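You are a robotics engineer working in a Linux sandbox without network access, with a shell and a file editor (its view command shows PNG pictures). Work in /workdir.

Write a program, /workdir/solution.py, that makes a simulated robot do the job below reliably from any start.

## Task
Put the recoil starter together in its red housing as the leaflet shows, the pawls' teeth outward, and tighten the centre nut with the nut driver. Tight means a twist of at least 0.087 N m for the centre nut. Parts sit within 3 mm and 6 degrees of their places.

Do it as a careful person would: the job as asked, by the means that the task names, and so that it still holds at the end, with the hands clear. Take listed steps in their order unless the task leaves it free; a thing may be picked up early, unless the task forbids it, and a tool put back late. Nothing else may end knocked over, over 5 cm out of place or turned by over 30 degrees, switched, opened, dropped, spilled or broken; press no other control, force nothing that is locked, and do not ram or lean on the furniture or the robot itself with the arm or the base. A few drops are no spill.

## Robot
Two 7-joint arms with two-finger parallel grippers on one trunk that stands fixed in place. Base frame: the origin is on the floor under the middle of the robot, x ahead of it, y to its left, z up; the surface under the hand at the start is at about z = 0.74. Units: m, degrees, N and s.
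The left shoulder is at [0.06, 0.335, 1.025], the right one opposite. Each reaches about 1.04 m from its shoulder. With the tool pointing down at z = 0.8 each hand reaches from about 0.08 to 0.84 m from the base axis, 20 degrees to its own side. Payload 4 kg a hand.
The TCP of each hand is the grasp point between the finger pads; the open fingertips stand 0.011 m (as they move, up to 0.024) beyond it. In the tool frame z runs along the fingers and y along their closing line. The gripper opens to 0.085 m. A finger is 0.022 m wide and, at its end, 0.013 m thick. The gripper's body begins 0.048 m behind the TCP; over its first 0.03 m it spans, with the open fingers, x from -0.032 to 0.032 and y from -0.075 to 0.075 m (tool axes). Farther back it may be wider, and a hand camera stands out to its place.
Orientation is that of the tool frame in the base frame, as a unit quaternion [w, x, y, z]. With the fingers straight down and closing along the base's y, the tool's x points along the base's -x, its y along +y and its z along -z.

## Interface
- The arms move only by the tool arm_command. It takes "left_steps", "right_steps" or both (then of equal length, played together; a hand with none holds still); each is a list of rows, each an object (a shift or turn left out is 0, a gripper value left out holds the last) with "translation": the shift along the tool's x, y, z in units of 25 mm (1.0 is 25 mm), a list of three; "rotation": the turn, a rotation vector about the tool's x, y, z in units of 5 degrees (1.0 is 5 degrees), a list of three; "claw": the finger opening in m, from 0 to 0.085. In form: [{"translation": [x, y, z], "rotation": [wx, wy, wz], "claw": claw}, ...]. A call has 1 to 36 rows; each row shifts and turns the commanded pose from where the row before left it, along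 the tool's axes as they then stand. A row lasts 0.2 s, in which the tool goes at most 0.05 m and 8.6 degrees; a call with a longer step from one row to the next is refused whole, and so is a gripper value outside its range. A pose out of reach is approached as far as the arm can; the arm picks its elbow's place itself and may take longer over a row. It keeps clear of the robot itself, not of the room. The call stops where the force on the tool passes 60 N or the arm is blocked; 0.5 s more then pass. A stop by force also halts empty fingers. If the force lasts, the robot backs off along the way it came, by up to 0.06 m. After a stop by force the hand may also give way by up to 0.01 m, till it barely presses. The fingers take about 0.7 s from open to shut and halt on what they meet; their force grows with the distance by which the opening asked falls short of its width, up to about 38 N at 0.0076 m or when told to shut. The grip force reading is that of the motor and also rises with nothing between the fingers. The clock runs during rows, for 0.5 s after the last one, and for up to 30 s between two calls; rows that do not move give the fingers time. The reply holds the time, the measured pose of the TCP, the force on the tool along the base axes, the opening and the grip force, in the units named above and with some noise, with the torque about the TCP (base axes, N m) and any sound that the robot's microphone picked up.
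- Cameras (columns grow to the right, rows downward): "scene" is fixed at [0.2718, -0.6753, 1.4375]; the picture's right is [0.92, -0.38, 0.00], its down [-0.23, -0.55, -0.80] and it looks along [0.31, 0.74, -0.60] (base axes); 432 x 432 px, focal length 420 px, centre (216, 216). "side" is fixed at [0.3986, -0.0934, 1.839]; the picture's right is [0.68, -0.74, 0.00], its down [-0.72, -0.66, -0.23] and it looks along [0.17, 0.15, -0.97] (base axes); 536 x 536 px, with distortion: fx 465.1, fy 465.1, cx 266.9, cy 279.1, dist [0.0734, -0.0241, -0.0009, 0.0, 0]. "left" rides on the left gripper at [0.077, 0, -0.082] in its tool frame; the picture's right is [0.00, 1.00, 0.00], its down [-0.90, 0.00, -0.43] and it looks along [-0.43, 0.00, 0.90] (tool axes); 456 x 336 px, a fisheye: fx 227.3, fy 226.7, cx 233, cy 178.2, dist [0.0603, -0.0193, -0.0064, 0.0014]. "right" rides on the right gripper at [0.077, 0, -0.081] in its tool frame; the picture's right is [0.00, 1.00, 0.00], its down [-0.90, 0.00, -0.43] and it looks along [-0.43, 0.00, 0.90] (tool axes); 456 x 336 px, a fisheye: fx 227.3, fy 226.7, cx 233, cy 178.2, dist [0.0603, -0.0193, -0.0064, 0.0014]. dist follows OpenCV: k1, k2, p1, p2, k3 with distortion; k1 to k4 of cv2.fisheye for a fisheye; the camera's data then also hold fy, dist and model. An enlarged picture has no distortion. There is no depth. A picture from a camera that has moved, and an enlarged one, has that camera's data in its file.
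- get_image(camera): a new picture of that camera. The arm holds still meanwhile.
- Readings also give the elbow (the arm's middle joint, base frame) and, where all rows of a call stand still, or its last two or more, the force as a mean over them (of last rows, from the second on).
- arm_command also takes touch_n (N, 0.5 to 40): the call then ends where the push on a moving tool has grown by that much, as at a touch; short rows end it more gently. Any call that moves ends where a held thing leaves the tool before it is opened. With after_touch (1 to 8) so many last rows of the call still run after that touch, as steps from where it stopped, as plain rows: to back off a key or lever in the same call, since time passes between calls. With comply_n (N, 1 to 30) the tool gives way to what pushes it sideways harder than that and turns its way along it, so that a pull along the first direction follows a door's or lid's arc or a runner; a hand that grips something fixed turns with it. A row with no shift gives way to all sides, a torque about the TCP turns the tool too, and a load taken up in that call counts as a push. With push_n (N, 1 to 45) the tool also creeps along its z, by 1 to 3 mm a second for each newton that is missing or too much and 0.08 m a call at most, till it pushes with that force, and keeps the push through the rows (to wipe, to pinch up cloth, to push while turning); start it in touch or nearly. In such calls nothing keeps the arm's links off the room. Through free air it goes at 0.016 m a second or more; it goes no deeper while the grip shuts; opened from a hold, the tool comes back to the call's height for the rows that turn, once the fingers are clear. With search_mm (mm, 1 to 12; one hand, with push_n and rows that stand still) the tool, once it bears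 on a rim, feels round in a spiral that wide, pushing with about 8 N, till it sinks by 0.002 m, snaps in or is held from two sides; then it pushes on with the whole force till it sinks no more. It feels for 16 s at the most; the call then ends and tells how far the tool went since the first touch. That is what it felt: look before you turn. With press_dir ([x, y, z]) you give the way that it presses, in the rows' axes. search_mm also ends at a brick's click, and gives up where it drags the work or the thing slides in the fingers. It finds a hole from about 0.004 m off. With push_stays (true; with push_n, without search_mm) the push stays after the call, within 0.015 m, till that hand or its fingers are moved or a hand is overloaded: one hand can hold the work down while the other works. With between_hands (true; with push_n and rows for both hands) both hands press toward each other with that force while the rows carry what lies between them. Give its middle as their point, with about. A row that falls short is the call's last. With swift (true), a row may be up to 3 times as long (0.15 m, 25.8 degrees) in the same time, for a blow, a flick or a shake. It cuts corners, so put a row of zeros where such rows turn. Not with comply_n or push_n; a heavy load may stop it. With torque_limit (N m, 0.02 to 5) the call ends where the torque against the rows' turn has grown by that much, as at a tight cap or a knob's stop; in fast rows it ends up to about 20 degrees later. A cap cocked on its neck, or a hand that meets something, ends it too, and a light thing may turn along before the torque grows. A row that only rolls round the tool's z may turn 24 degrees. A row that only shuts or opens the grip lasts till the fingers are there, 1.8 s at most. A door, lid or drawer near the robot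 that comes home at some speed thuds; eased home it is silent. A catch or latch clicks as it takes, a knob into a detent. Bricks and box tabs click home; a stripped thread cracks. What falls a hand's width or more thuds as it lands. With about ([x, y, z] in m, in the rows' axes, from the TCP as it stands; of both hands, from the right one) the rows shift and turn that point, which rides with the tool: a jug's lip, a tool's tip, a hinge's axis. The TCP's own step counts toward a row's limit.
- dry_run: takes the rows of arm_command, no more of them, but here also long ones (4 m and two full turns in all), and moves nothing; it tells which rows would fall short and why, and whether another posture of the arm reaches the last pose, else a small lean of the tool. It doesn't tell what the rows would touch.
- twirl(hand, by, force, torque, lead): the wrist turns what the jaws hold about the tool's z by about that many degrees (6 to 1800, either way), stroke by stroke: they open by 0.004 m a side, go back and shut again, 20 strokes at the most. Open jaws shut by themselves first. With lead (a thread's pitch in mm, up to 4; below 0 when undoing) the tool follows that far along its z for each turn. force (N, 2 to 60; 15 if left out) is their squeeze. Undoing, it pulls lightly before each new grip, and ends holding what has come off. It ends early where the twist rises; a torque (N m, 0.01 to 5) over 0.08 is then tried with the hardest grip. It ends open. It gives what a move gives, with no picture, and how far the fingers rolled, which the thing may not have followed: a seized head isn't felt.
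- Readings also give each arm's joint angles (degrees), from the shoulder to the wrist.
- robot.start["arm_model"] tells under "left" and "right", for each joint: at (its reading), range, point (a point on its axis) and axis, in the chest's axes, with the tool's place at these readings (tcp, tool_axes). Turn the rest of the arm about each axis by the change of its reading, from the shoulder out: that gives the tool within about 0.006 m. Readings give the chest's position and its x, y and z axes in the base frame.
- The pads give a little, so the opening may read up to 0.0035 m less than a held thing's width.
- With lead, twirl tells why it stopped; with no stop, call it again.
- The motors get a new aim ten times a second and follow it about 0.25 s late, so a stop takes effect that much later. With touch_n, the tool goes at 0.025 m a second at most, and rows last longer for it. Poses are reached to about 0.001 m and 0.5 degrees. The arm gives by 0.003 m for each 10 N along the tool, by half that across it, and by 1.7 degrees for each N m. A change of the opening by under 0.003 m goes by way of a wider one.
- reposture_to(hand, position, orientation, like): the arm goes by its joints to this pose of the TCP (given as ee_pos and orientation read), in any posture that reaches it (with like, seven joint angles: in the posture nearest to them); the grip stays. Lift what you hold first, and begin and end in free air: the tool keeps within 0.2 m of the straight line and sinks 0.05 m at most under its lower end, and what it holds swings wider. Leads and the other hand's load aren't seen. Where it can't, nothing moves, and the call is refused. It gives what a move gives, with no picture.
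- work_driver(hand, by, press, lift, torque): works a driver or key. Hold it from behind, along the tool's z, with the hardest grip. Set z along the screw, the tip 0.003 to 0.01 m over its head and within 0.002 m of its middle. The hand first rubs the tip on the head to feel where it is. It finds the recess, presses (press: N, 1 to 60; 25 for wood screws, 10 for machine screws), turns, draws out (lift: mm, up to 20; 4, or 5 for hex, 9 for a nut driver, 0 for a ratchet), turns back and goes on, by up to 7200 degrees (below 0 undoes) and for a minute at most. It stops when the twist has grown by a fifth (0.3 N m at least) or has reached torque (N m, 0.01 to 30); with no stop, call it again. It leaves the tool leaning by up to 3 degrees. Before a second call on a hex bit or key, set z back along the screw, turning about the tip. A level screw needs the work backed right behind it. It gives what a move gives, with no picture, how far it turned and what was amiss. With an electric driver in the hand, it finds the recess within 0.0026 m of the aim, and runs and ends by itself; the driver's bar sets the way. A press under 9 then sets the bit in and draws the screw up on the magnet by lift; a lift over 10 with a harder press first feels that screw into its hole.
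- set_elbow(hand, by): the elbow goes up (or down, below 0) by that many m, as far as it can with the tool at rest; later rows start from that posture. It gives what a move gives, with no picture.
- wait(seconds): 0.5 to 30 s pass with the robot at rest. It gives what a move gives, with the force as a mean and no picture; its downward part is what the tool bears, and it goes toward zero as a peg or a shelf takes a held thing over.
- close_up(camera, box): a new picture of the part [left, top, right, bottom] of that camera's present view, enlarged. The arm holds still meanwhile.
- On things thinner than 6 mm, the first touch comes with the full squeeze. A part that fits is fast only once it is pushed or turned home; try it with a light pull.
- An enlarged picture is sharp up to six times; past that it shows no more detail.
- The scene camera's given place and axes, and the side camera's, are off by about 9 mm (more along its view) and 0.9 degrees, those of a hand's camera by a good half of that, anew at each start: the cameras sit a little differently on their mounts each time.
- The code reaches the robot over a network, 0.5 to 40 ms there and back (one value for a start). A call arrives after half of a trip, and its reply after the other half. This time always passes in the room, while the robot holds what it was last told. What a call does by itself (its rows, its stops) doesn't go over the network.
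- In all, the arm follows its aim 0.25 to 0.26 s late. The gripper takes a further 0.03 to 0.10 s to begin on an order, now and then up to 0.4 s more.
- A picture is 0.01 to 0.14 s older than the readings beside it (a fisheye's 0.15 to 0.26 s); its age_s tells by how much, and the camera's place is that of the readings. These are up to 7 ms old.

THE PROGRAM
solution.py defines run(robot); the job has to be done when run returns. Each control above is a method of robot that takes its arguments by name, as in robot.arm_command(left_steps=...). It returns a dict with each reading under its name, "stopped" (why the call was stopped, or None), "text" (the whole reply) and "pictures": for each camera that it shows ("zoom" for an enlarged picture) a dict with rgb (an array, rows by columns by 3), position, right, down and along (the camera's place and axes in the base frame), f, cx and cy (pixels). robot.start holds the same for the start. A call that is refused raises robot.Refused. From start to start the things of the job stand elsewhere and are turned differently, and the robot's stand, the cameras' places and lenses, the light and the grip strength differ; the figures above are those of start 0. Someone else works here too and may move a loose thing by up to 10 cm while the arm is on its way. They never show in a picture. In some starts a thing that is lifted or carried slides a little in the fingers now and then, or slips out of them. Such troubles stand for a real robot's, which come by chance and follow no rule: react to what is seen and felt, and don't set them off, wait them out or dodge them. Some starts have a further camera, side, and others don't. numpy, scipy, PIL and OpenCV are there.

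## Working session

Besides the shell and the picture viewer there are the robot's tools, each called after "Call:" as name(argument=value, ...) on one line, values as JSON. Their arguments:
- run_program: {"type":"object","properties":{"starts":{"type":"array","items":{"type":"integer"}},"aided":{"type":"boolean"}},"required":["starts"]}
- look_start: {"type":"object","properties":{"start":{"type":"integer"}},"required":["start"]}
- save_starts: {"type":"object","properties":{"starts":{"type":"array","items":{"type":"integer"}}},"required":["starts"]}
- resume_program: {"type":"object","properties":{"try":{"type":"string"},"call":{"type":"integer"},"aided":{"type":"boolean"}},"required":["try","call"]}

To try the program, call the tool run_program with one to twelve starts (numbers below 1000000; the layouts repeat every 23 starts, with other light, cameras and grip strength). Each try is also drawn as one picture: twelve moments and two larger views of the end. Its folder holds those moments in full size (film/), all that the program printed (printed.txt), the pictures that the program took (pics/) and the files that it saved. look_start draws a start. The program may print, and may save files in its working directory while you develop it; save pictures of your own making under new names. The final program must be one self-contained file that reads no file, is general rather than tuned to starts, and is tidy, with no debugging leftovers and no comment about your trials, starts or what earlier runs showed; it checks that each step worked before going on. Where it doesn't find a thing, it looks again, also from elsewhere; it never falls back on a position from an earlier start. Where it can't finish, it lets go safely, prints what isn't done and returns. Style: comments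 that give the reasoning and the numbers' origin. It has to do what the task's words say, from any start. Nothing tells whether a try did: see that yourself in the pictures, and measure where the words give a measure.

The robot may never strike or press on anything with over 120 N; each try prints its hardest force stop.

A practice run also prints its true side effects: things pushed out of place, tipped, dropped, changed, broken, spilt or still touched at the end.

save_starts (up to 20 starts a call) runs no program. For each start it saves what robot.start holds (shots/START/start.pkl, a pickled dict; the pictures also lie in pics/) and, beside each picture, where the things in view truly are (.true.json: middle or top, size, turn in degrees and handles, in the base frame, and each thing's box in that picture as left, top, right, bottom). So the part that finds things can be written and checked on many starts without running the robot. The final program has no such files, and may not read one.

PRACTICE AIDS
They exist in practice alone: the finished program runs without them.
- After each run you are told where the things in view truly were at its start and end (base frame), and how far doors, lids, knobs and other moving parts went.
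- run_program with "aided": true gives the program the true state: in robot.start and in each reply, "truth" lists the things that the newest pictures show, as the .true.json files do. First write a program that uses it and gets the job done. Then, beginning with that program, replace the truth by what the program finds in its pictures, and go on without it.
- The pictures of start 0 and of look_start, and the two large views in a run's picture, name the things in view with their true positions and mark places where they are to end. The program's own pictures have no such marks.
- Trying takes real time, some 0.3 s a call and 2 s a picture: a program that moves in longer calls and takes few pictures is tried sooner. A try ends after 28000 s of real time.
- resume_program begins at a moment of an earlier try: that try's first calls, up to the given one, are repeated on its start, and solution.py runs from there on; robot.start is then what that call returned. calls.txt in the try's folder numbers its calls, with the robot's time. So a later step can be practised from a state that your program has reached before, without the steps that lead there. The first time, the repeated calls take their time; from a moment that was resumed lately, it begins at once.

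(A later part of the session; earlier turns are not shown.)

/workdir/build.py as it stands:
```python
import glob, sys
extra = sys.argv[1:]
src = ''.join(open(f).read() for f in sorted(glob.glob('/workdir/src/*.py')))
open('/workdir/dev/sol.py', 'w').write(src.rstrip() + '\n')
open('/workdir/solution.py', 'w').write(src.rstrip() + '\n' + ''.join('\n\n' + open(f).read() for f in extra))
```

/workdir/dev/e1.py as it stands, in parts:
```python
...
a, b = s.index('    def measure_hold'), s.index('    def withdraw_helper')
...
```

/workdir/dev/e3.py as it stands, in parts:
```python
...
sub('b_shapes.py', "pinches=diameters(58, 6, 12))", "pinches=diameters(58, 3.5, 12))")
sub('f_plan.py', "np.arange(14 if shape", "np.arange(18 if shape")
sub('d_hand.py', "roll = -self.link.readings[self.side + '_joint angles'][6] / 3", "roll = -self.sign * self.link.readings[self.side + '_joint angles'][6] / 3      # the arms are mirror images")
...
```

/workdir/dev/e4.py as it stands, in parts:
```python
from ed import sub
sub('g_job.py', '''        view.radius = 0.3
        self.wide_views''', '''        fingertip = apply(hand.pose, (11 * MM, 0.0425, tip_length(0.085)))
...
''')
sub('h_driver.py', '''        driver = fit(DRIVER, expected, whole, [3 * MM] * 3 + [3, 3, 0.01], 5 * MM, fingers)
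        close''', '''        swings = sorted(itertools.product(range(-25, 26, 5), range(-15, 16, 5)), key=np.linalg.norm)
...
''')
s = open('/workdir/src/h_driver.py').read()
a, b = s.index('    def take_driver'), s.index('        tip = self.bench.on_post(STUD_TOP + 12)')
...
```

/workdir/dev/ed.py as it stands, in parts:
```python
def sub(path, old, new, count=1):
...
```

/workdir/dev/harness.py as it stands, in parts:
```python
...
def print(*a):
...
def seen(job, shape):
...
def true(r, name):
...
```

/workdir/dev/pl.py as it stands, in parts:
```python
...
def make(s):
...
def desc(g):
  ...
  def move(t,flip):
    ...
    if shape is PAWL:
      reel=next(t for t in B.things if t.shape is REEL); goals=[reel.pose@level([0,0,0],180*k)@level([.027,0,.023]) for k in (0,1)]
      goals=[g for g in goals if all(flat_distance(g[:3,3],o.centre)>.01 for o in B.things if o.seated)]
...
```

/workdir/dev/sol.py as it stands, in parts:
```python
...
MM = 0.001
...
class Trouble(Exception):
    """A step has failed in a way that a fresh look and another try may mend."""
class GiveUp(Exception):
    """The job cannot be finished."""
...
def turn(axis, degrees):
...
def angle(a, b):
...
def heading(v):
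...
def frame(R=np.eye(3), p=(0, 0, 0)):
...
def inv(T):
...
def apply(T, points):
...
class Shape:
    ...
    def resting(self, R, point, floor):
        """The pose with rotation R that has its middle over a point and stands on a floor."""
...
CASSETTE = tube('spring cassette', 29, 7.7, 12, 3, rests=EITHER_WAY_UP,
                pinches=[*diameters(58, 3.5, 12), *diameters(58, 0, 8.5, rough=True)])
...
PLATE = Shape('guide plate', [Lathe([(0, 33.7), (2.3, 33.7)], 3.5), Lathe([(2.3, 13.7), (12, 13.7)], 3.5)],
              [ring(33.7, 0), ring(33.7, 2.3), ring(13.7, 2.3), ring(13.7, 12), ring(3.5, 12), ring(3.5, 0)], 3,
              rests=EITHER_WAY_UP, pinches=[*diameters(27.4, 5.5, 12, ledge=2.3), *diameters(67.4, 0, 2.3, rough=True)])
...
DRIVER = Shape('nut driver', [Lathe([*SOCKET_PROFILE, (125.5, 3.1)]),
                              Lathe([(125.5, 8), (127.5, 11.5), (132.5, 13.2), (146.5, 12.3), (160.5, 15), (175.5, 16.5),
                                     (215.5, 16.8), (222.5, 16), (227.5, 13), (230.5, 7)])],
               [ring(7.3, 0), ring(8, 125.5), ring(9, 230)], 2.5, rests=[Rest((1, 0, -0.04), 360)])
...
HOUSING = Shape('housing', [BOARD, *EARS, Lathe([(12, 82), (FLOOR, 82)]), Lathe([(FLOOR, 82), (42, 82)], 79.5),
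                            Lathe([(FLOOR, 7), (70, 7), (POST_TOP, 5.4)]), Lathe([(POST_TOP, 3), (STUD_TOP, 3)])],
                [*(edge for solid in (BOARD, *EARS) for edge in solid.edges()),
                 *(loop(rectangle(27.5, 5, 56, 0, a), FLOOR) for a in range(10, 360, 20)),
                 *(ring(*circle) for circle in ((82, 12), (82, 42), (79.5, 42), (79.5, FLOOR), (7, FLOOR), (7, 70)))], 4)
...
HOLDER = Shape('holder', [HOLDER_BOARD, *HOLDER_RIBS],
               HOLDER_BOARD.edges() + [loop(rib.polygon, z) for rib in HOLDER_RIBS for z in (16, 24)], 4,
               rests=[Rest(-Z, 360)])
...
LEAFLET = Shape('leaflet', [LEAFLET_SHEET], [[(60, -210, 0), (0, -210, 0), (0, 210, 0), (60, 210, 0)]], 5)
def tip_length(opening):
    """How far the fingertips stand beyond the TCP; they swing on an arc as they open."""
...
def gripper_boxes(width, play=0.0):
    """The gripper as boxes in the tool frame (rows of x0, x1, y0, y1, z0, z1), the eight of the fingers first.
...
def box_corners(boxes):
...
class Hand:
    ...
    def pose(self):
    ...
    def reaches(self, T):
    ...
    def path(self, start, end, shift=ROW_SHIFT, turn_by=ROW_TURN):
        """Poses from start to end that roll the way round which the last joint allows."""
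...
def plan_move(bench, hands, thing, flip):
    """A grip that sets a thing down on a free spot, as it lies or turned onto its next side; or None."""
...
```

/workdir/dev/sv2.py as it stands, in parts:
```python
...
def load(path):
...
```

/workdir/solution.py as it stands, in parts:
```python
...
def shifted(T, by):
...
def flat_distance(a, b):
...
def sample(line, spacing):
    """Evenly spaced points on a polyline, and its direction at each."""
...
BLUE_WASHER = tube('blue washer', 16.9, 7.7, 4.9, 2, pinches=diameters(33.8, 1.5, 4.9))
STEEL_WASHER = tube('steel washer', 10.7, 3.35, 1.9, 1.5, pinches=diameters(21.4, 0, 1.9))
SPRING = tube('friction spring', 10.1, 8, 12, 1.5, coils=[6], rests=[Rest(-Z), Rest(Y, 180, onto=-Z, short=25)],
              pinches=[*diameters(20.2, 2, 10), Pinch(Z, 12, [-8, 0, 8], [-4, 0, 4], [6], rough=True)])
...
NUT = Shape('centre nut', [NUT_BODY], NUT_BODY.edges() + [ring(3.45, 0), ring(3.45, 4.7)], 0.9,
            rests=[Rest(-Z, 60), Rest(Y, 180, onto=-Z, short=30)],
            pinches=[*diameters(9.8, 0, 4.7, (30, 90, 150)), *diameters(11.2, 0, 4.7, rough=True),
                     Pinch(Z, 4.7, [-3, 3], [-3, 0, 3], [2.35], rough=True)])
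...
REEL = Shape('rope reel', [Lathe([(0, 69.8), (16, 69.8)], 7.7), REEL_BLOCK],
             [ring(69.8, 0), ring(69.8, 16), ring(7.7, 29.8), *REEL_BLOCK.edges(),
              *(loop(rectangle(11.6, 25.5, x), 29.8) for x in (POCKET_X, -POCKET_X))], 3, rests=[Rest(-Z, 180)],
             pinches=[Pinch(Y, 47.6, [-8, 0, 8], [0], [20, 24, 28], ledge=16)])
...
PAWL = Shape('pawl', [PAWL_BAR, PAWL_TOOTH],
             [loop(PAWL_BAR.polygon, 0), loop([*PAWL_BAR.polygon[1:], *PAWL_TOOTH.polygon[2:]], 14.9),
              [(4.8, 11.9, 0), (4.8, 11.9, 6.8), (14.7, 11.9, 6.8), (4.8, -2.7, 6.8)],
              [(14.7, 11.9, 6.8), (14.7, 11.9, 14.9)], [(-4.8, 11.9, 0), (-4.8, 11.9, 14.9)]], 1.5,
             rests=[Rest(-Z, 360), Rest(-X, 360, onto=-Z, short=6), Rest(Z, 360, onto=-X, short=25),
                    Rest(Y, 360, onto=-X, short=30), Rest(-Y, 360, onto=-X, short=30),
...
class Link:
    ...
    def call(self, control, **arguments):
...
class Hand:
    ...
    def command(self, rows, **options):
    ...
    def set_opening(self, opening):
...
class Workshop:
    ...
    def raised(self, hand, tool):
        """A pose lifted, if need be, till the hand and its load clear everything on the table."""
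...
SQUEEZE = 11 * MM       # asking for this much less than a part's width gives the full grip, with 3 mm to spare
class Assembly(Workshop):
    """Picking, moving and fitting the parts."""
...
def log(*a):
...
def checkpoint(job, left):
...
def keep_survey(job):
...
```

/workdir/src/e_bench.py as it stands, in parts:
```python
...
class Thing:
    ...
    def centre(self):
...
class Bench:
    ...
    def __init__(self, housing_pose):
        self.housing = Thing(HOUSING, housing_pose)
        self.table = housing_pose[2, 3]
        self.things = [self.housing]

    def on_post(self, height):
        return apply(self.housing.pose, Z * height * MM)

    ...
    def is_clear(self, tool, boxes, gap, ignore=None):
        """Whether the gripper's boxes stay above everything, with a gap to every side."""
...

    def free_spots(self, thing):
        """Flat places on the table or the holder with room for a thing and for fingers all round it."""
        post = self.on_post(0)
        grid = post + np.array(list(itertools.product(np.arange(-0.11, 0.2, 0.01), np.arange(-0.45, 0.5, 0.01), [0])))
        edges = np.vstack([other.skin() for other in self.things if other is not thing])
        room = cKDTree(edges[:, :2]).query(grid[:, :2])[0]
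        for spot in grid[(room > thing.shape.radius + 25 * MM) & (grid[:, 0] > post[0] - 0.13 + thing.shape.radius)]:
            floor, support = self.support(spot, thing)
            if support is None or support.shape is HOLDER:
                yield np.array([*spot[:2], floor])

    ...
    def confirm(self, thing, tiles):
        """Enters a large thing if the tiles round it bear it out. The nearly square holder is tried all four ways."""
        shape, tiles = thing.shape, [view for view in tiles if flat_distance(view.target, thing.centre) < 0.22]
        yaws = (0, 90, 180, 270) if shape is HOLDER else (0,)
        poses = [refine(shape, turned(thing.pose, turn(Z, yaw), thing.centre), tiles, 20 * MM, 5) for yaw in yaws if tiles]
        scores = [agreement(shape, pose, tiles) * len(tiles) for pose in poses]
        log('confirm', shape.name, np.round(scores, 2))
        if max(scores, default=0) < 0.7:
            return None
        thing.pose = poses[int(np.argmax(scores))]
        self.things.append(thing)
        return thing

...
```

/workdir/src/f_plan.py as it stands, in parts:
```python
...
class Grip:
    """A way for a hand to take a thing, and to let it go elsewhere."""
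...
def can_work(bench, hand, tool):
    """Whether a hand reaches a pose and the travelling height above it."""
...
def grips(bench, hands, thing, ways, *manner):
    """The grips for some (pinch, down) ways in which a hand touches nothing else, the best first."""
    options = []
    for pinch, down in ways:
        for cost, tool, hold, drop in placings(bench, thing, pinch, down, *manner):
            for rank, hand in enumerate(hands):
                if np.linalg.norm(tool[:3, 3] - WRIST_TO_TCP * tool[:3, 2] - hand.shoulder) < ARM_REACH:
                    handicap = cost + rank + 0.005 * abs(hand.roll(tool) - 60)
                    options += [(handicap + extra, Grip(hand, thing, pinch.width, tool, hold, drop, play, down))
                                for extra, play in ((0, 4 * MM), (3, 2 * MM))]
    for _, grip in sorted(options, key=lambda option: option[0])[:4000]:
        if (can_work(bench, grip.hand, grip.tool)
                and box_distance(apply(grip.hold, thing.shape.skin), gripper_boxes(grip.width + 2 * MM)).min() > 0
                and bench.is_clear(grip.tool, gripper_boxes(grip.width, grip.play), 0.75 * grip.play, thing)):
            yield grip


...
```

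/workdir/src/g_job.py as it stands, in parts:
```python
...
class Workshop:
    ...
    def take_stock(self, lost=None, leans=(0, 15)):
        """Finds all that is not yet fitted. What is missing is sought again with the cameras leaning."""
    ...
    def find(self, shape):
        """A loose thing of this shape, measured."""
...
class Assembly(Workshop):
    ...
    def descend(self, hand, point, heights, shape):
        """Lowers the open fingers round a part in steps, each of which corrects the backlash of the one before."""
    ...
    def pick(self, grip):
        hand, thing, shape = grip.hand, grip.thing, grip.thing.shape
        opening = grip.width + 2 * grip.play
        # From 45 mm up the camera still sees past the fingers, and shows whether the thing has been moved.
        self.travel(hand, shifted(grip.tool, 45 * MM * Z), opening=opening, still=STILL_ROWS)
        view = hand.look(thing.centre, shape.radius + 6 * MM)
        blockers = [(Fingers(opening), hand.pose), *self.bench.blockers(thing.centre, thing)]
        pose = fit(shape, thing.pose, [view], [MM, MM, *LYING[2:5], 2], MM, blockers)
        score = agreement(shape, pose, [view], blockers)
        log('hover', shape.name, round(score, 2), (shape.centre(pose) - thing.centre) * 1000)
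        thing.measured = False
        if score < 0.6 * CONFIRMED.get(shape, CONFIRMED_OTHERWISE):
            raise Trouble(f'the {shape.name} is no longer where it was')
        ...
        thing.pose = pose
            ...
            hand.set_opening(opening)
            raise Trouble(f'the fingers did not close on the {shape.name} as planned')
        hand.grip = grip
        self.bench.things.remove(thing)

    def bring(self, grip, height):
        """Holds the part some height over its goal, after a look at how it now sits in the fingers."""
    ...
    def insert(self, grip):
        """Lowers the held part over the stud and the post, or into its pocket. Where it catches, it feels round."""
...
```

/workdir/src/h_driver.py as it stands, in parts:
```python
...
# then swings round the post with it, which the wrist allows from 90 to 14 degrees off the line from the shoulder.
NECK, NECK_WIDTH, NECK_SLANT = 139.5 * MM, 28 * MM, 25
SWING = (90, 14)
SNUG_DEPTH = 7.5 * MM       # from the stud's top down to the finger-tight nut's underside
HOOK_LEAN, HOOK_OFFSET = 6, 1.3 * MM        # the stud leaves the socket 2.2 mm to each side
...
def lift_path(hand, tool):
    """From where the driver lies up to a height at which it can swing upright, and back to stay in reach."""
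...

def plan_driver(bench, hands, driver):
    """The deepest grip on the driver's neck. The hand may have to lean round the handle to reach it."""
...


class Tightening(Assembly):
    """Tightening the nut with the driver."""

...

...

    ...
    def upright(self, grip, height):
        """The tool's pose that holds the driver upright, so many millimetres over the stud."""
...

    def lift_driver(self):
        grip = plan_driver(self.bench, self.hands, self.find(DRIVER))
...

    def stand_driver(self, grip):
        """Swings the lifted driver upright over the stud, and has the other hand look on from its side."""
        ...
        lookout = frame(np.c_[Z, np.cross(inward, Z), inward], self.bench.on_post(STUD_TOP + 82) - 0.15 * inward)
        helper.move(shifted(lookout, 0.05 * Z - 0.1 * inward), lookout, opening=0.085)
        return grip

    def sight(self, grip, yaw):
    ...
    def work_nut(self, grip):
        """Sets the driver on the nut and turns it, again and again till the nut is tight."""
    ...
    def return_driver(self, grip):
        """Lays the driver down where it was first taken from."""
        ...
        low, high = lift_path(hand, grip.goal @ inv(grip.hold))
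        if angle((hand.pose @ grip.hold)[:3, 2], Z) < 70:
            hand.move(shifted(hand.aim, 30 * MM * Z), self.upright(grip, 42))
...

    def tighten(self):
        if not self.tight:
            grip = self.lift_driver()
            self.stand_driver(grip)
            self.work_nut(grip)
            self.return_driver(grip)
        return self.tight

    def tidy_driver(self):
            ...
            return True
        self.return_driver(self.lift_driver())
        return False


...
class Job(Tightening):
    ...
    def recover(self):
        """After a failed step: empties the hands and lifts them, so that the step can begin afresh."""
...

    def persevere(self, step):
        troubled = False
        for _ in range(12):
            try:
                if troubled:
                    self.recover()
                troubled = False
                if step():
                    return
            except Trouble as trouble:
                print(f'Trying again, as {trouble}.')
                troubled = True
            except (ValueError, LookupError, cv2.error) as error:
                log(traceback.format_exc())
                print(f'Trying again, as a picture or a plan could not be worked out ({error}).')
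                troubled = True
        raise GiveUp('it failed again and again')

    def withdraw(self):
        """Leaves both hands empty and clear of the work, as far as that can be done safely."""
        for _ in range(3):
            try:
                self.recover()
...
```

```bash
cd /workdir/dev; export OMP_NUM_THREADS=1; sed -i 's/level(\[.027,0,.023\])/level([.027,0,REEL.height-POCKET_DEPTH*MM])/' pl.py; timeout 500 python3 pl.py 0 1 2 3 4 5 6 8 9 10 11 | grep -E "START|pawl|NONE" | cut -c1-90
cat > pl2.py <<'E'
from pl import *
for s in (0,2,5):
  for shape in (CASSETTE,PLATE):
    B,hands=make(s)
    t=next(t for t in B.things if t.shape is shape)
    t.pose=shape.resting(turn(X,180),t.centre,t.bottom)
    t0=time.time(); g=plan_move(B,hands,t,True); print(s,shape.name,'flip',desc(g),g and angle(g.goal[:3,2],Z),round(time.time()-t0))
E
python3 pl2.py
```

```text
START 0
   pawl NONE 0
   move pawl False l w18 r151>104 t0>0 tip6.0 u-11 drop0.0 p4 [0.55 0.21] 1
   pawl l w24 r34>122 t0>0 tip6.3 u5 drop0.0 p4 0
   pawl l w24 r69>118 t0>0 tip6.3 u-5 drop0.0 p4 0
   centre nut NONE 0
START 1
   move pawl False l w18 r140>99 t0>0 tip6.0 u-11 drop0.0 p4 [0.51 0.26] 1
   pawl NONE 0
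   move pawl False l w18 r137>172 t14>14 tip5.4 u-12 drop0.0 p4 [ 0.5  -0.11] 0
   pawl l w24 r105>118 t0>0 tip6.3 u5 drop0.0 p4 0
   pawl l w24 r29>293 t0>0 tip6.3 u5 drop0.0 p4 0
START 2
   move pawl False l w24 r79>34 t0>0 tip0.9 u3 drop0.0 p4 [0.7  0.18] 1
   pawl l w24 r34>122 t0>0 tip6.3 u5 drop0.0 p4 0
   pawl l w24 r61>298 t0>0 tip6.3 u5 drop0.0 p4 0
START 3
   pawl l w24 r123>126 t0>0 tip6.3 u5 drop0.0 p4 0
   pawl l w24 r28>302 t0>0 tip6.3 u5 drop0.0 p4 0
START 4
   move pawl False l w19 r141>179 t0>0 tip6.0 u12 drop0.0 p4 [0.57 0.3 ] 1
   move pawl True NONE None 0
   move pawl False l w15 r132>93 t28>28 tip6.0 u-2 drop0.0 p4 [ 0.56 -0.1 ] 0
   move pawl True r w15 r122>118 t35>51 tip7.2 u-3 drop0.0 p4 [ 0.56 -0.1 ] 0
   move pawl True r w15 r74>80 t35>25 tip7.6 u-4 drop0.1 p4 [ 0.56 -0.1 ] 0
   move pawl True l w24 r70>77 t49>35 tip9.1 u-0 drop0.0 p4 [ 0.57 -0.1 ] 0
   pawl l w24 r60>113 t0>0 tip6.3 u5 drop0.0 p4 0
   pawl l w24 r103>108 t0>0 tip6.3 u-5 drop0.0 p4 0
START 5
   move pawl False l w10 r31>79 t0>0 tip0.8 u-14 drop0.0 p4 [0.6  0.26] 1
   pawl l w24 r61>113 t0>0 tip6.3 u-13 drop0.0 p4 0
   pawl l w24 r168>118 t0>0 tip6.3 u5 drop0.0 p4 0
   centre nut NONE 0
START 6
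   pawl l w24 r53>124 t0>0 tip6.3 u1 drop0.0 p4 0
   pawl l w24 r175>309 t0>0 tip6.3 u-5 drop0.0 p4 0
START 8
   move pawl True NONE None 0
   move pawl False l w15 r131>172 t0>0 tip2.8 u-0 drop0.0 p4 [ 0.55 -0.11] 0
   move pawl True l w24 r104>106 t49>35 tip9.1 u0 drop0.0 p4 [ 0.54 -0.11] 0
   pawl l w24 r123>113 t0>0 tip6.3 u-5 drop0.0 p4 0
   pawl r w24 r171>309 t0>0 tip6.3 u5 drop0.0 p2 0
START 9
   pawl l w24 r167>115 t0>0 tip6.3 u-5 drop0.0 p4 0
   move pawl True l w15 r188>259 t28>32 tip10.4 u-6 drop0.0 p2 [ 0.44 -0.2 ] 0
   move pawl True r w24 r43>86 t49>35 tip9.1 u-0 drop0.0 p4 [ 0.45 -0.21] 0
   pawl l w24 r15>120 t0>0 tip6.3 u5 drop0.0 p4 0
START 10
   move pawl False l w19 r64>95 t0>0 tip6.0 u-12 drop0.0 p4 [0.63 0.26] 1
   pawl l w24 r188>113 t0>0 tip6.3 u-5 drop0.0 p4 0
   pawl r w24 r30>130 t0>0 tip6.3 u-5 drop0.0 p4 0
START 11
   move pawl True l w24 r42>44 t21>44 tip6.1 u-3 drop0.0 p4 [ 0.47 -0.15] 0
   move pawl True r w24 r32>77 t35>49 tip7.4 u-1 drop3.9 p4 [ 0.48 -0.15] 0
   pawl l w24 r29>118 t0>0 tip6.3 u5 drop0.0 p4 0
   move pawl True l w24 r10>73 t35>30 tip7.2 u4 drop0.0 p4 [ 0.52 -0.14] 0
   move pawl True l w24 r108>111 t49>35 tip9.1 u0 drop0.0 p4 [ 0.51 -0.15] 0
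   pawl l w24 r127>113 t0>0 tip6.3 u-5 drop0.0 p4 0
0 spring cassette flip r w58 r190>100 t56>59 tip10.5 u-7 drop0.0 p4 65.0000000000433 3
0 guide plate flip NONE None 9
2 spring cassette flip NONE None 12
2 guide plate flip r w67 r77>68 t56>59 tip10.9 u-6 drop0.0 p4 65.0000000000433 2
5 spring cassette flip NONE None 9
5 guide plate flip l w67 r100>96 t56>59 tip10.9 u-6 drop0.0 p4 65.0000000000433 0
```

```bash
cd /workdir; cp -r src src_bak_4
cat > final.py <<'E'
"""Builds the final solution.py from src/: strips the development-only statements."""
import ast, glob, builtins, sys
src = ''.join(open(f).read() for f in sorted(glob.glob('/workdir/src/*.py'))).rstrip() + '\n'
drop = set()
for node in ast.walk(ast.parse(src)):
    text = ast.get_source_segment(src, node) if isinstance(node, (ast.Expr, ast.Assign)) else ''
    if text.startswith(('log(', 'keep_survey(', 'checkpoint(', 'trace.append(', 'trace = ', 'thing.merit = ')):
        drop |= set(range(node.lineno, node.end_lineno + 1))
out = ''.join(l for i, l in enumerate(src.splitlines(True), 1) if i not in drop)
tree = ast.parse(out)
# names that are used but never bound, and bound but never used
bound, used, attrs = set(dir(builtins)), set(), set()
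for n in ast.walk(tree):
    if isinstance(n, ast.Name): (used if isinstance(n.ctx, ast.Load) else bound).add(n.id)
    elif isinstance(n, (ast.FunctionDef, ast.ClassDef)): bound.add(n.name)
    elif isinstance(n, ast.arg): bound.add(n.arg)
    elif isinstance(n, ast.alias): bound.add((n.asname or n.name).split('.')[0])
    elif isinstance(n, ast.ExceptHandler) and n.name: bound.add(n.name)
    elif isinstance(n, ast.Attribute) and isinstance(n.ctx, ast.Load): attrs.add(n.attr)
print('unbound:', used - bound)
print('unused:', bound - set(dir(builtins)) - used - attrs - {'run', '_', '__init__'})
print('attributes set only:', {n.attr for n in ast.walk(tree) if isinstance(n, ast.Attribute) and isinstance(n.ctx, ast.Store)} - attrs)
for f in ast.walk(tree):
    if isinstance(f, ast.FunctionDef):
        names = [n for n in ast.walk(f) if isinstance(n, ast.Name)]
        idle = ({n.id for n in names if isinstance(n.ctx, ast.Store)} | {a.arg for a in f.args.args}) - {n.id for n in names if isinstance(n.ctx, ast.Load)} - {'_', 'self'}
        if idle: print('idle in', f.name, idle)
print('long lines:', [i for i, l in enumerate(out.splitlines(), 1) if len(l) > 125], 'lines', out.count('\n'))
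open(sys.argv[1] if sys.argv[1:] else '/workdir/solution.py', 'w').write(out)
E
python3 final.py /tmp/final.py
```

```text
unbound: set()
unused: {'force'}
attributes set only: set()
idle in sightings {'merit'}
long lines: [1081, 1120, 1288, 1333, 1464, 1505, 1988] lines 2090
```

```bash
cd /workdir; grep -h -E "stop |SOUND|!!" runs/04[12]*/log.txt runs/03[89]*/log.txt | grep -v "as much as was asked" | cut -c1-220 | awk '{$1="";$2="";print}' | sort | uniq -c | sort -rn | head -30; python3 - <<'E'
import json,glob
f=glob.glob('/workdir/shots/2/*scene*.true.json')+glob.glob('/workdir/shots/2/pics/*scene*.true.json')
d=json.load(open(f[0]))
for t in (d if isinstance(d,list) else d['things']): print({k:v for k,v in t.items() if k not in('box',)})
E
```

```text
     17   stop arm_command stopped in row 1 (left hand): the force on the tool changed
     11   !! Trying again, as the right hand fell short.
      7   !! Trying again, as the test dropped it.
      6   stop twirl the twist at the wrist rose to the torque asked for
      5   stop arm_command stopped in row 2 (right hand): the force on the tool changed
      3   !! The starter is assembled and its nut is tight.
      2   stop arm_command stopped in row 9 (left hand): the torque grew by the amount asked; the commanded pose is now the measured one
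      2   stop arm_command stopped in row 7 (left hand): the held thing left the tool; the commanded pose is now the measured one
      2   stop arm_command stopped in row 4 (left hand): the torque grew by the amount asked; the commanded pose is now the measured one
      2   stop arm_command stopped in row 1 (right hand): the force on the tool changed
      2   SOUND thud
      2   !! Trying again, as the left hand stopped in row 7 (left hand): the held thing left the tool; the commanded pose is now the measured one.
      1   stop arm_command stopped in row 9 (left hand): the force on the tool changed
      1   stop arm_command stopped in row 8 (right hand): the held thing left the tool; the commanded pose is now the measured one
      1   stop arm_command stopped in row 5 (left hand): the torque grew by the amount asked; the commanded pose is now the measured one
      1   stop arm_command stopped in row 4 (right hand): the force on the tool changed
      1   stop arm_command stopped in row 4 (left hand): the force on the tool changed
      1   stop arm_command stopped in row 3 (right hand): the force on the tool changed
      1   stop arm_command stopped in row 3 (left hand): the torque grew by the amount asked; the commanded pose is now the measured one
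      1   stop arm_command stopped in row 3 (left hand): the force on the tool changed
      1   stop arm_command stopped in row 2 (left hand): the torque grew by the amount asked; the commanded pose is now the measured one
      1   stop arm_command stopped in row 2 (left hand): the force on the tool changed
      1   stop arm_command stopped in row 14 (left hand): the held thing left the tool; the commanded pose is now the measured one
      1   stop arm_command stopped in row 12 (left hand): the force on the tool changed
      1   stop arm_command stopped in row 11 (left hand): the force on the tool changed
      1   !! Trying again, as the right hand stopped in row 8 (right hand): the held thing left the tool; the commanded pose is now the measured one.
      1   !! Trying again, as the nut driver has shifted in the fingers.
      1   !! Trying again, as the left hand stopped in row 14 (left hand): the held thing left the tool; the commanded pose is now the measured one.
      1   !! Trying again, as the guide plate is no longer where it was.
      1   !! Trying again, as the fingers did not close on the friction spring as planned.
{'name': 'spring cassette', 'centre': [0.749, 0.238, 0.746], 'size': [0.058, 0.058, 0.012], 'yaw': 89.0, 'tilt': 0, 'foot_top_z': [0.74, 0.752]}
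{'name': 'blue thrust washer', 'centre': [0.629, -0.198, 0.766], 'size': [0.034, 0.032, 0.005], 'yaw': -96.0, 'tilt': 0, 'foot_top_z': [0.764, 0.769]}
{'name': 'rope reel', 'centre': [0.602, 0.272, 0.755], 'size': [0.14, 0.14, 0.03], 'yaw': 72.0, 'tilt': 0, 'foot_top_z': [0.74, 0.77]}
{'name': 'orange pawl', 'centre': [0.59, 0.092, 0.763], 'size': [0.02, 0.024, 0.015], 'yaw': -125.0, 'tilt': 0, 'foot_top_z': [0.756, 0.771]}
{'name': 'orange pawl', 'centre': [0.434, -0.092, 0.747], 'size': [0.02, 0.024, 0.015], 'yaw': -168.0, 'tilt': 0, 'foot_top_z': [0.74, 0.755]}
{'name': 'friction spring', 'centre': [0.439, -0.353, 0.746], 'size': [0.021, 0.021, 0.012], 'yaw': -167.0, 'tilt': 0, 'foot_top_z': [0.74, 0.752]}
{'name': 'guide plate', 'centre': [0.743, -0.228, 0.746], 'size': [0.068, 0.068, 0.012], 'yaw': 169.0, 'tilt': 0, 'foot_top_z': [0.74, 0.752]}
{'name': 'steel washer', 'centre': [0.623, -0.258, 0.765], 'size': [0.022, 0.021, 0.002], 'yaw': -96.0, 'tilt': 0, 'foot_top_z': [0.764, 0.766]}
{'name': 'centre nut', 'centre': [0.597, -0.081, 0.742], 'size': [0.01, 0.012, 0.005], 'yaw': 160.0, 'tilt': 0, 'foot_top_z': [0.74, 0.745]}
{'name': 'starter parts holder', 'centre': [0.573, -0.253, 0.752], 'size': [0.2, 0.18, 0.024], 'yaw': -96.0, 'tilt': 0, 'foot_top_z': [0.74, 0.764]}
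```

```bash
cd /workdir; ls runs/041_start2 | head -30; tail -30 runs/041_start2/printed.txt | cut -c1-300; grep -n -i "slid\|slip" runs/041_start2/calls.txt | head
```

```text
calls.txt
film
film.png
log.txt
pics
printed.txt
solution.py
state_21.pkl
state_94.pkl
survey.pkl
[116] Trying again, as the left hand stopped in row 14 (left hand): the held thing left the tool; the commanded pose is now the measured one.
[221] Gave up, as the spring cassette is nowhere to be seen. Not done: fitting the spring cassette, fitting the blue washer, fitting the rope reel, fitting the pawl, fitting the pawl, fitting the friction spring, fitting the guide plate, fitting the steel washer, running the nut down, setting the re
```

```bash
cd /workdir/dev; cat ed.py; cat > /tmp/e.py <<'E'
import sys; sys.path.insert(0,'/workdir/dev')
from ed import sub
sub('e_bench.py', """        self.things = [self.housing]

""", """        self.things = [self.housing]
        self.mishaps = []       # the tool's poses in grips that went wrong

""")
sub('e_bench.py', """    def free_spots(self, thing):""", """    def has_failed(self, tool):
        \"\"\"Whether much the same grip has gone wrong twice.\"\"\"
        changes = [inv(tool) @ other for other in self.mishaps]
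        return sum(np.linalg.norm(T[:3, 3]) < 0.015 and min(abs(T[1, 1]), T[2, 2]) > 0.97 for T in changes) > 1

    def free_spots(self, thing):""")
sub('f_plan.py', """        if (can_work(bench, grip.hand, grip.tool)
""", """        if (can_work(bench, grip.hand, grip.tool) and not bench.has_failed(grip.tool)
""")
sub('g_job.py', """        thing.pose = pose
        self.descend(""", """        thing.pose = pose
        self.bench.mishaps.append(grip.tool)        # till it is seen to hold
        self.descend(""")
sub('g_job.py', """        hand.grip = grip
        self.bench.things.remove(thing)
""", """        hand.grip = grip
        self.bench.things.remove(thing)
        self.bench.mishaps.pop()
""")
old=open('/workdir/src/h_driver.py').read()
a=old.index('def plan_driver'); b=old.index('class Tightening')
sub('h_driver.py', old[a:b], '''def plan_driver(bench, hands, driver, home, slants):
    """The deepest grip on the driver's neck that can also lay it down at home, or None.

    The hand may have to lean round the handle to reach it."""
    pads, tip = box_corners(gripper_boxes(NECK_WIDTH, 4 * MM)[[0, 1, 4, 5]]), tip_length(NECK_WIDTH)
    options = []
    for hand, slant, lean, spare in itertools.product(hands, slants, range(-24, 25, 2), (0, 3 * MM)):
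        tool = driver.pose @ frame(turn(Z, lean) @ turn(Y, slant + 90), NECK * Z)
        bite = min(tip + (driver.bottom + 0.8 * MM - apply(tool, pads)[:, 2].min()) / tool[2, 2], NECK_BITE) - spare
        tool = tool @ frame(p=(bite - tip) * Z)
        hold = inv(tool) @ driver.pose
        if bite > 2 * MM and all(hand.reaches(T) for end in (tool, home @ inv(hold)) for T in (end, *lift_path(hand, end))):
            options.append((bite - 0.02 * MM * abs(lean), Grip(hand, driver, NECK_WIDTH, tool, hold, 0, 6 * MM)))
    return next((grip for _, grip in sorted(options, key=lambda option: -option[0])
                 if bench.is_clear(grip.tool, gripper_boxes(NECK_WIDTH, grip.play), 2 * MM, driver)), None)


''')
sub('h_driver.py', """NECK, NECK_WIDTH, NECK_SLANT = 139.5 * MM, 28 * MM, 25
""", """NECK, NECK_WIDTH, NECK_SLANT = 139.5 * MM, 28 * MM, 25
NECK_BITE = 10 * MM         # the fingertips pass the driver's axis by no more than the table allows when it lies flat
""")
a=old.index('    def lift_driver'); b=old.index('    def stand_driver')
sub('h_driver.py', old[a:b], '''    def lift_driver(self, slants):
        """Picks the driver up with the fingers at one of some slants to it. None if no hand can."""
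        driver = self.find(DRIVER)
        grip = plan_driver(self.bench, self.hands, driver, driver.pose if self.driver_home is None else self.driver_home, slants)
        if grip:
            self.pick(grip)
            if self.driver_home is None:
                self.driver_home = grip.hand.pose @ grip.hold
            grip.goal = self.driver_home
            grip.hand.move(lift_path(grip.hand, grip.hand.aim)[0], shift=10 * MM)
        return grip

''')
sub('h_driver.py', """lookout, opening=0.085)
        return grip
""", """lookout, opening=0.085)
""")
sub('h_driver.py', "[:3, 2], Z) < 70:", "[:3, 2], Z) < 45:")
sub('h_driver.py', """    def tighten(self):
        if not self.tight:
            grip = self.lift_driver()
            self.stand_driver(grip)
            self.work_nut(grip)
            self.return_driver(grip)
        return self.tight
""", """    def carry_driver_home(self):
        grip = self.lift_driver(range(-35, 36, 10))
        if grip is None:
            raise Trouble('the fingers cannot get at the nut driver')
        self.return_driver(grip)

    def tighten(self):
        if self.tight:
            return True
        grip = self.lift_driver([NECK_SLANT])
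        if grip is None:        # it has fallen badly, and is first laid down properly
            self.carry_driver_home()
            return False
        self.stand_driver(grip)
        self.work_nut(grip)
        self.return_driver(grip)
        return self.tight
""")
sub('h_driver.py', """        self.return_driver(self.lift_driver())
""", """        self.carry_driver_home()
""")
a=old.index('    def persevere'); b=old.index('    def withdraw(')
sub('h_driver.py', old[a:b], '''    def persevere(self, step):
        """Works on a step till it is done. Trouble that goes on may come from things having been moved unseen."""
        troubles = 0        # in a row
        for _ in range(20):
            try:
                if troubles:
                    self.recover()
                if troubles % 3 == 2 and self.bench:
                    self.take_stock()
                if step():
                    return
                troubles = 0
            except Trouble as trouble:
                print(f'Trying again, as {trouble}.')
                troubles += 1
            except (ValueError, LookupError, cv2.error) as error:
                log(traceback.format_exc())
                print(f'Trying again, as a picture or a plan could not be worked out ({error}).')
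                troubles += 1
        raise GiveUp('it failed again and again')

''')
E
python3 /tmp/e.py; cd ..; python3 build.py dev/harness.py; cd dev; cat > pl3.py <<'E'
from pl import *
for s in (0,1,2,3,4,5,6,8,9,10,11):
    B,hands=make(s)
    B.things=[t for t in B.things if t.shape in (HOUSING,HOLDER,DRIVER,LEAFLET)]
    d=next(t for t in B.things if t.shape is DRIVER); t0=time.time()
    g=plan_driver(B,hands,d,d.pose,[NECK_SLANT])
    print(s,d.centre.round(3),round(heading(d.pose[:3,2])),g and (g.hand.side,round((tip_length(NECK_WIDTH)-apply(g.hold,NECK*Z)[2])*1e3,1),round(math.degrees(math.asin(g.hold[1,0])))),round(time.time()-t0,1))
E
python3 pl3.py
```

```text
def sub(path, old, new, count=1):
    path = '/workdir/src/' + path
    s = open(path).read()
    assert old in s, (path, old[:80])
    open(path, 'w').write(s.replace(old, new, count))
0 [0.72 0.02 0.75] 77 ('left', np.float64(10.0), 0) 0.0
1 [0.73 0.14 0.75] 99 ('left', np.float64(10.0), 0) 0.0
2 [0.75 0.08 0.75] 84 ('left', np.float64(10.0), 0) 0.0
3 [0.71 0.08 0.75] 84 ('left', np.float64(10.0), 0) 0.0
4 [0.74 0.2  0.75] 99 ('left', np.float64(10.0), 0) 0.0
5 [0.7  0.08 0.75] 88 ('left', np.float64(10.0), 0) 0.0
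6 [0.7  0.02 0.75] 90 ('left', np.float64(10.0), 0) 0.0
8 [0.73 0.1  0.75] 94 ('left', np.float64(10.0), 0) 0.0
9 [0.72 0.07 0.75] 93 ('left', np.float64(10.0), 0) 0.0
10 [0.72 0.13 0.75] 109 ('left', np.float64(10.0), 0) 0.1
11 [0.72 0.1  0.75] 95 ('left', np.float64(10.0), 0) 0.0
```

```bash
cd /workdir; sed -i 's/^NECK_BITE = 10 \* MM/NECK_BITE = 30 * MM/' src/h_driver.py; python3 build.py dev/harness.py; cd dev; python3 pl3.py | head -4; grep -h "neck" ../runs/041_start8/log.txt | head -3 | cut -c1-250
```

```text
0 [0.72 0.02 0.75] 77 ('left', np.float64(10.6), 0) 0.0
1 [0.73 0.14 0.75] 99 ('left', np.float64(10.6), 0) 0.0
2 [0.75 0.08 0.75] 84 ('left', np.float64(10.6), 0) 0.0
3 [0.71 0.08 0.75] 84 ('left', np.float64(10.6), 0) 0.0
[378 850] sight 0.66 [0.61, 0.67] [0.39, 0.57] tip [ 1.8  -1.21 -0.15] nut [ 0.63 -1.52 -6.62] 42 neck [-1.29  0.22 14.31] 0.0275 
[399 874] sight 0.7 [0.6, 0.66] [0.42, 0.6] tip [-0.13  0.81 -0.09] nut [ 0.49 -1.14 -6.86] 1 neck [-1.36 -0.09 14.68] 0.0275 
[418 897] sight 0.68 [0.58, 0.62] [0.3, 0.61] tip [-1.15  0.66  0.38] nut [ 0.42 -1.3  -6.96] 0 neck [-1.56  0.09 14.2 ] 0.0275 
```

```bash
cd /workdir; sed -i 's/^NECK_BITE = 30 \* MM/NECK_BITE = 11 * MM/' src/h_driver.py
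cat > dev/r15.py <<'E'
import random
RNG = random.Random(); DROPPED = []; DROP = []
def _drop(self, grip, rows, k, d):
    hand, shape = grip.hand, grip.thing.shape
    rows[k]['claw'] = min(0.085, grip.width + 0.025)
    for i in range(0, len(rows), 36): hand.command(rows[i:i + 36])
    hand.aim = hand.pose; hand.set_opening(max(0, grip.width - SQUEEZE)); self.link.call('wait', seconds=1); self.link.call('get_image', camera='scene')
    log('DROP', shape.name, round(d, 3), seen(self, shape))
    raise Trouble('the test dropped it')
_bring = Assembly.bring
def _bring2(self, grip, height):
    hand, shape = grip.hand, grip.thing.shape
    if not grip.fitting or shape in DROPPED or shape not in DROP: return _bring(self, grip, height)
    DROPPED.append(shape)
    tool = shifted(grip.goal, height * Z) @ inv(grip.hold)
    hand.move(self.raised(hand, hand.aim))
    rows = hand.rows([self.raised(hand, tool)]); n = len(rows)
    length = flat_distance(hand.aim[:3, 3], tool[:3, 3]); d = RNG.uniform(0.02, 0.17)
    k = int(np.clip(round(n * (1 - d / length)) - 1, 0, n - 1))
    _drop(self, grip, rows[:k + 3], k, d)
Assembly.bring = _bring2
_stand = Tightening.stand_driver
def _stand2(self, grip):
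    if DRIVER in DROPPED or DRIVER not in DROP: return _stand(self, grip)
    DROPPED.append(DRIVER); hand = grip.hand
    rows = hand.rows([lift_path(hand, grip.tool)[1], self.upright(grip, 42)]); k = RNG.randrange(len(rows) // 4, len(rows))
    _drop(self, grip, rows[:k + 2], k, k / len(rows))
Tightening.stand_driver = _stand2
_run = run
def run(robot):
    RNG.seed(int(abs(robot.start['left_ee_pos'][0]) * 1e4) + SEED)
    DROP.extend(RNG.sample([CASSETTE, BLUE_WASHER, REEL, PAWL, SPRING, PLATE, STEEL_WASHER, NUT], N_DROP) + [DRIVER] * DROP_DRIVER)
    log('WILL DROP', [s.name for s in DROP]); _run(robot)
SEED, N_DROP, DROP_DRIVER = 1, 2, 1
E
python3 build.py dev/harness.py dev/r15.py
```

```text
(no output)
```

Call:
run_program(starts=[2,5,10], aided=true)

```text
start 2: the program ran to its end; ended at 1007 s after 516 calls; force stops 0; side effects: rs washer is still touched; picture: runs/043_start2/film.png
truly, at the start (base frame, m): spring cassette middle [0.749, 0.238, 0.746], turned 89.0 degrees; blue thrust washer middle [0.629, -0.198, 0.766], turned -96.0 degrees; rope reel middle [0.602, 0.272, 0.755], turned 72.0 degrees; orange pawl middle [0.59, 0.092, 0.763], turned -125.0 degrees; orange pawl middle [0.434, -0.092, 0.747], turned -168.0 degrees; friction spring middle [0.439, -0.353, 0.746], turned -167.0 degrees; guide plate middle [0.743, -0.228, 0.746], turned 169.0 degrees; steel washer middle [0.623, -0.258, 0.765], turned -96.0 degrees; centre nut middle [0.597, -0.081, 0.742], turned 160.0 degrees; starter parts holder middle [0.573, -0.253, 0.752], turned -96.0 degrees
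truly, at the end (base frame, m): spring cassette middle [0.555, 0.05, 0.762], turned 77.0 degrees; blue thrust washer middle [0.554, 0.05, 0.77], turned -77.0 degrees; rope reel middle [0.555, 0.051, 0.788], turned 93.0 degrees; orange pawl middle [0.553, 0.082, 0.805], turned 92.0 degrees; orange pawl middle [0.556, 0.019, 0.805], turned -87.0 degrees; friction spring middle [0.554, 0.051, 0.809], turned -165.0 degrees; guide plate middle [0.555, 0.05, 0.821], turned -163.0 degrees; steel washer middle [0.554, 0.048, 0.869], turned -111.0 degrees; centre nut middle [0.596, -0.081, 0.742], turned 159.0 degrees; nut driver middle [0.752, 0.075, 0.755], turned -95.0 degrees; starter parts holder middle [0.573, -0.253, 0.752], turned -96.0 degrees; leaflet middle [0.938, 0.053, 0.873], turned -91.0 degrees
[119] Trying again, as the test dropped it.
[165] Trying again, as the spring cassette was not where it was thought to be.
[387] Trying again, as the test dropped it.
[429] Trying again, as the steel washer was not where it was thought to be.
[512] Trying again, as the steel washer does not go in.
[513] Gave up, as there is no place to put the steel washer down. Not done: fitting the steel washer, running the nut down, setting the reel ahead, tightening the nut, putting the driver back, lining the reel up.
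[514] The hands are not yet clear, as there is no place to put the steel washer down.
[515] The hands are not yet clear, as there is no place to put the steel washer down.
[516] The hands are not yet clear, as there is no place to put the steel washer down.

start 5: the program ran to its end; ended at 1488 s after 807 calls; force stops 0; side effects: none; picture: runs/043_start5/film.png
truly, at the start (base frame, m): spring cassette middle [0.744, 0.36, 0.746], turned 60.0 degrees; blue thrust washer middle [0.55, -0.136, 0.766], turned -90.0 degrees; rope reel middle [0.517, 0.383, 0.755], turned 49.0 degrees; orange pawl middle [0.44, 0.088, 0.747], turned 27.0 degrees; orange pawl middle [0.609, 0.134, 0.763], turned -79.0 degrees; friction spring middle [0.469, 0.022, 0.758], turned -108.0 degrees; guide plate middle [0.664, -0.172, 0.746], turned 80.0 degrees; steel washer middle [0.55, -0.196, 0.765], turned -90.0 degrees; centre nut middle [0.403, -0.27, 0.742], turned -105.0 degrees; starter parts holder middle [0.5, -0.196, 0.752], turned -90.0 degrees; nut driver middle [0.698, 0.08, 0.755], turned -91.0 degrees
truly, at the end (base frame, m): spring cassette middle [0.555, 0.101, 0.762], turned 34.0 degrees; blue thrust washer middle [0.555, 0.101, 0.77], turned -69.0 degrees; rope reel middle [0.555, 0.101, 0.788], turned 91.0 degrees; orange pawl middle [0.554, 0.133, 0.805], turned 92.0 degrees; orange pawl middle [0.556, 0.069, 0.805], turned -89.0 degrees; friction spring middle [0.555, 0.1, 0.809], turned -67.0 degrees; guide plate middle [0.556, 0.099, 0.821], turned 161.0 degrees; steel washer middle [0.552, -0.211, 0.757], turned -107.0 degrees; centre nut middle [0.403, -0.27, 0.742], turned -105.0 degrees; starter parts holder middle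 [0.501, -0.195, 0.752], turned -90.0 degrees
[120] Trying again, as the test dropped it.
[170] Trying again, as the spring cassette was not where it was thought to be.
[370] Trying again, as the test dropped it.
[415] Trying again, as the guide plate was not where it was thought to be.
[486] Trying again, as the fingers did not close on the steel washer as planned.
[499] Trying again, as the fingers did not close on the steel washer as planned.
[544] Trying again, as the fingers did not close on the steel washer as planned.
[557] Trying again, as the fingers did not close on the steel washer as planned.
[570] Trying again, as the fingers did not close on the steel washer as planned.
[619] Trying again, as the fingers did not close on the steel washer as planned.
[625] Trying again, as the fingers find no room round the steel washer.
[627] Trying again, as the fingers find no room round the steel washer.
[665] Trying again, as the fingers find no room round the steel washer.
[667] Trying again, as the fingers find no room round the steel washer.
[669] Trying again, as the fingers find no room round the steel washer.
[711] Trying again, as the fingers find no room round the steel washer.
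[713] Trying again, as the fingers find no room round the steel washer.
[715] Trying again, as the fingers find no room round the steel washer.
[753] Trying again, as the fingers find no room round the steel washer.
[755] Trying again, as the fingers find no room round the steel washer.
[757] Trying again, as the fingers find no room round the steel washer.
[799] Trying again, as the fingers find no room round the steel washer.
[801] Trying again, as the fingers find no room round the steel washer.
[803] Trying again, as the fingers find no room round the steel washer.
[803] Gave up, as it failed again and again. Not done: fitting the steel washer, running the nut down, setting the reel ahead, tightening the nut, putting the driver back, lining the reel up.

start 10: the program ran to its end; ended at 2147 s after 1040 calls; force stops 0; side effects: none; picture: runs/043_start10/film.png
truly, at the start (base frame, m): spring cassette middle [0.75, 0.335, 0.746], turned 11.0 degrees; blue thrust washer middle [0.58, -0.16, 0.766], turned -99.0 degrees; rope reel middle [0.532, 0.332, 0.755], turned 56.0 degrees; orange pawl middle [0.596, 0.132, 0.763], turned 136.0 degrees; orange pawl middle [0.686, -0.173, 0.747], turned -14.0 degrees; friction spring middle [0.77, -0.088, 0.746], turned 164.0 degrees; guide plate middle [0.765, -0.22, 0.746], turned 172.0 degrees; steel washer middle [0.571, -0.219, 0.765], turned -99.0 degrees; starter parts holder middle [0.522, -0.211, 0.752], turned -99.0 degrees
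truly, at the end (base frame, m): spring cassette middle [0.555, 0.1, 0.762], turned -6.0 degrees; blue thrust washer middle [0.555, 0.1, 0.77], turned -83.0 degrees; rope reel middle [0.555, 0.1, 0.788], turned 88.0 degrees; orange pawl middle [0.556, 0.133, 0.805], turned 88.0 degrees; orange pawl middle [0.554, 0.069, 0.805], turned -92.0 degrees; friction spring middle [0.554, 0.1, 0.808], turned 57.0 degrees; guide plate middle [0.555, 0.101, 0.82], turned -170.0 degrees; steel washer middle [0.555, 0.101, 0.827], turned -130.0 degrees; centre nut middle [0.555, 0.1, 0.83], turned -68.0 degrees; starter parts holder middle [0.522, -0.211, 0.752], turned -99.0 degrees
[106] Trying again, as the pawl has shifted in the fingers.
[168] Trying again, as the test dropped it.
[227] Trying again, as the rope reel was not where it was thought to be.
[408] Trying again, as the test dropped it.
[463] Trying again, as the friction spring was not where it was thought to be.
[595] Trying again, as the fingers did not close on the centre nut as planned.
[666] Trying again, as the test dropped it.
[708] Trying again, as the nut driver was not where it was thought to be.
[1036] The starter is assembled and its nut is tight.
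```

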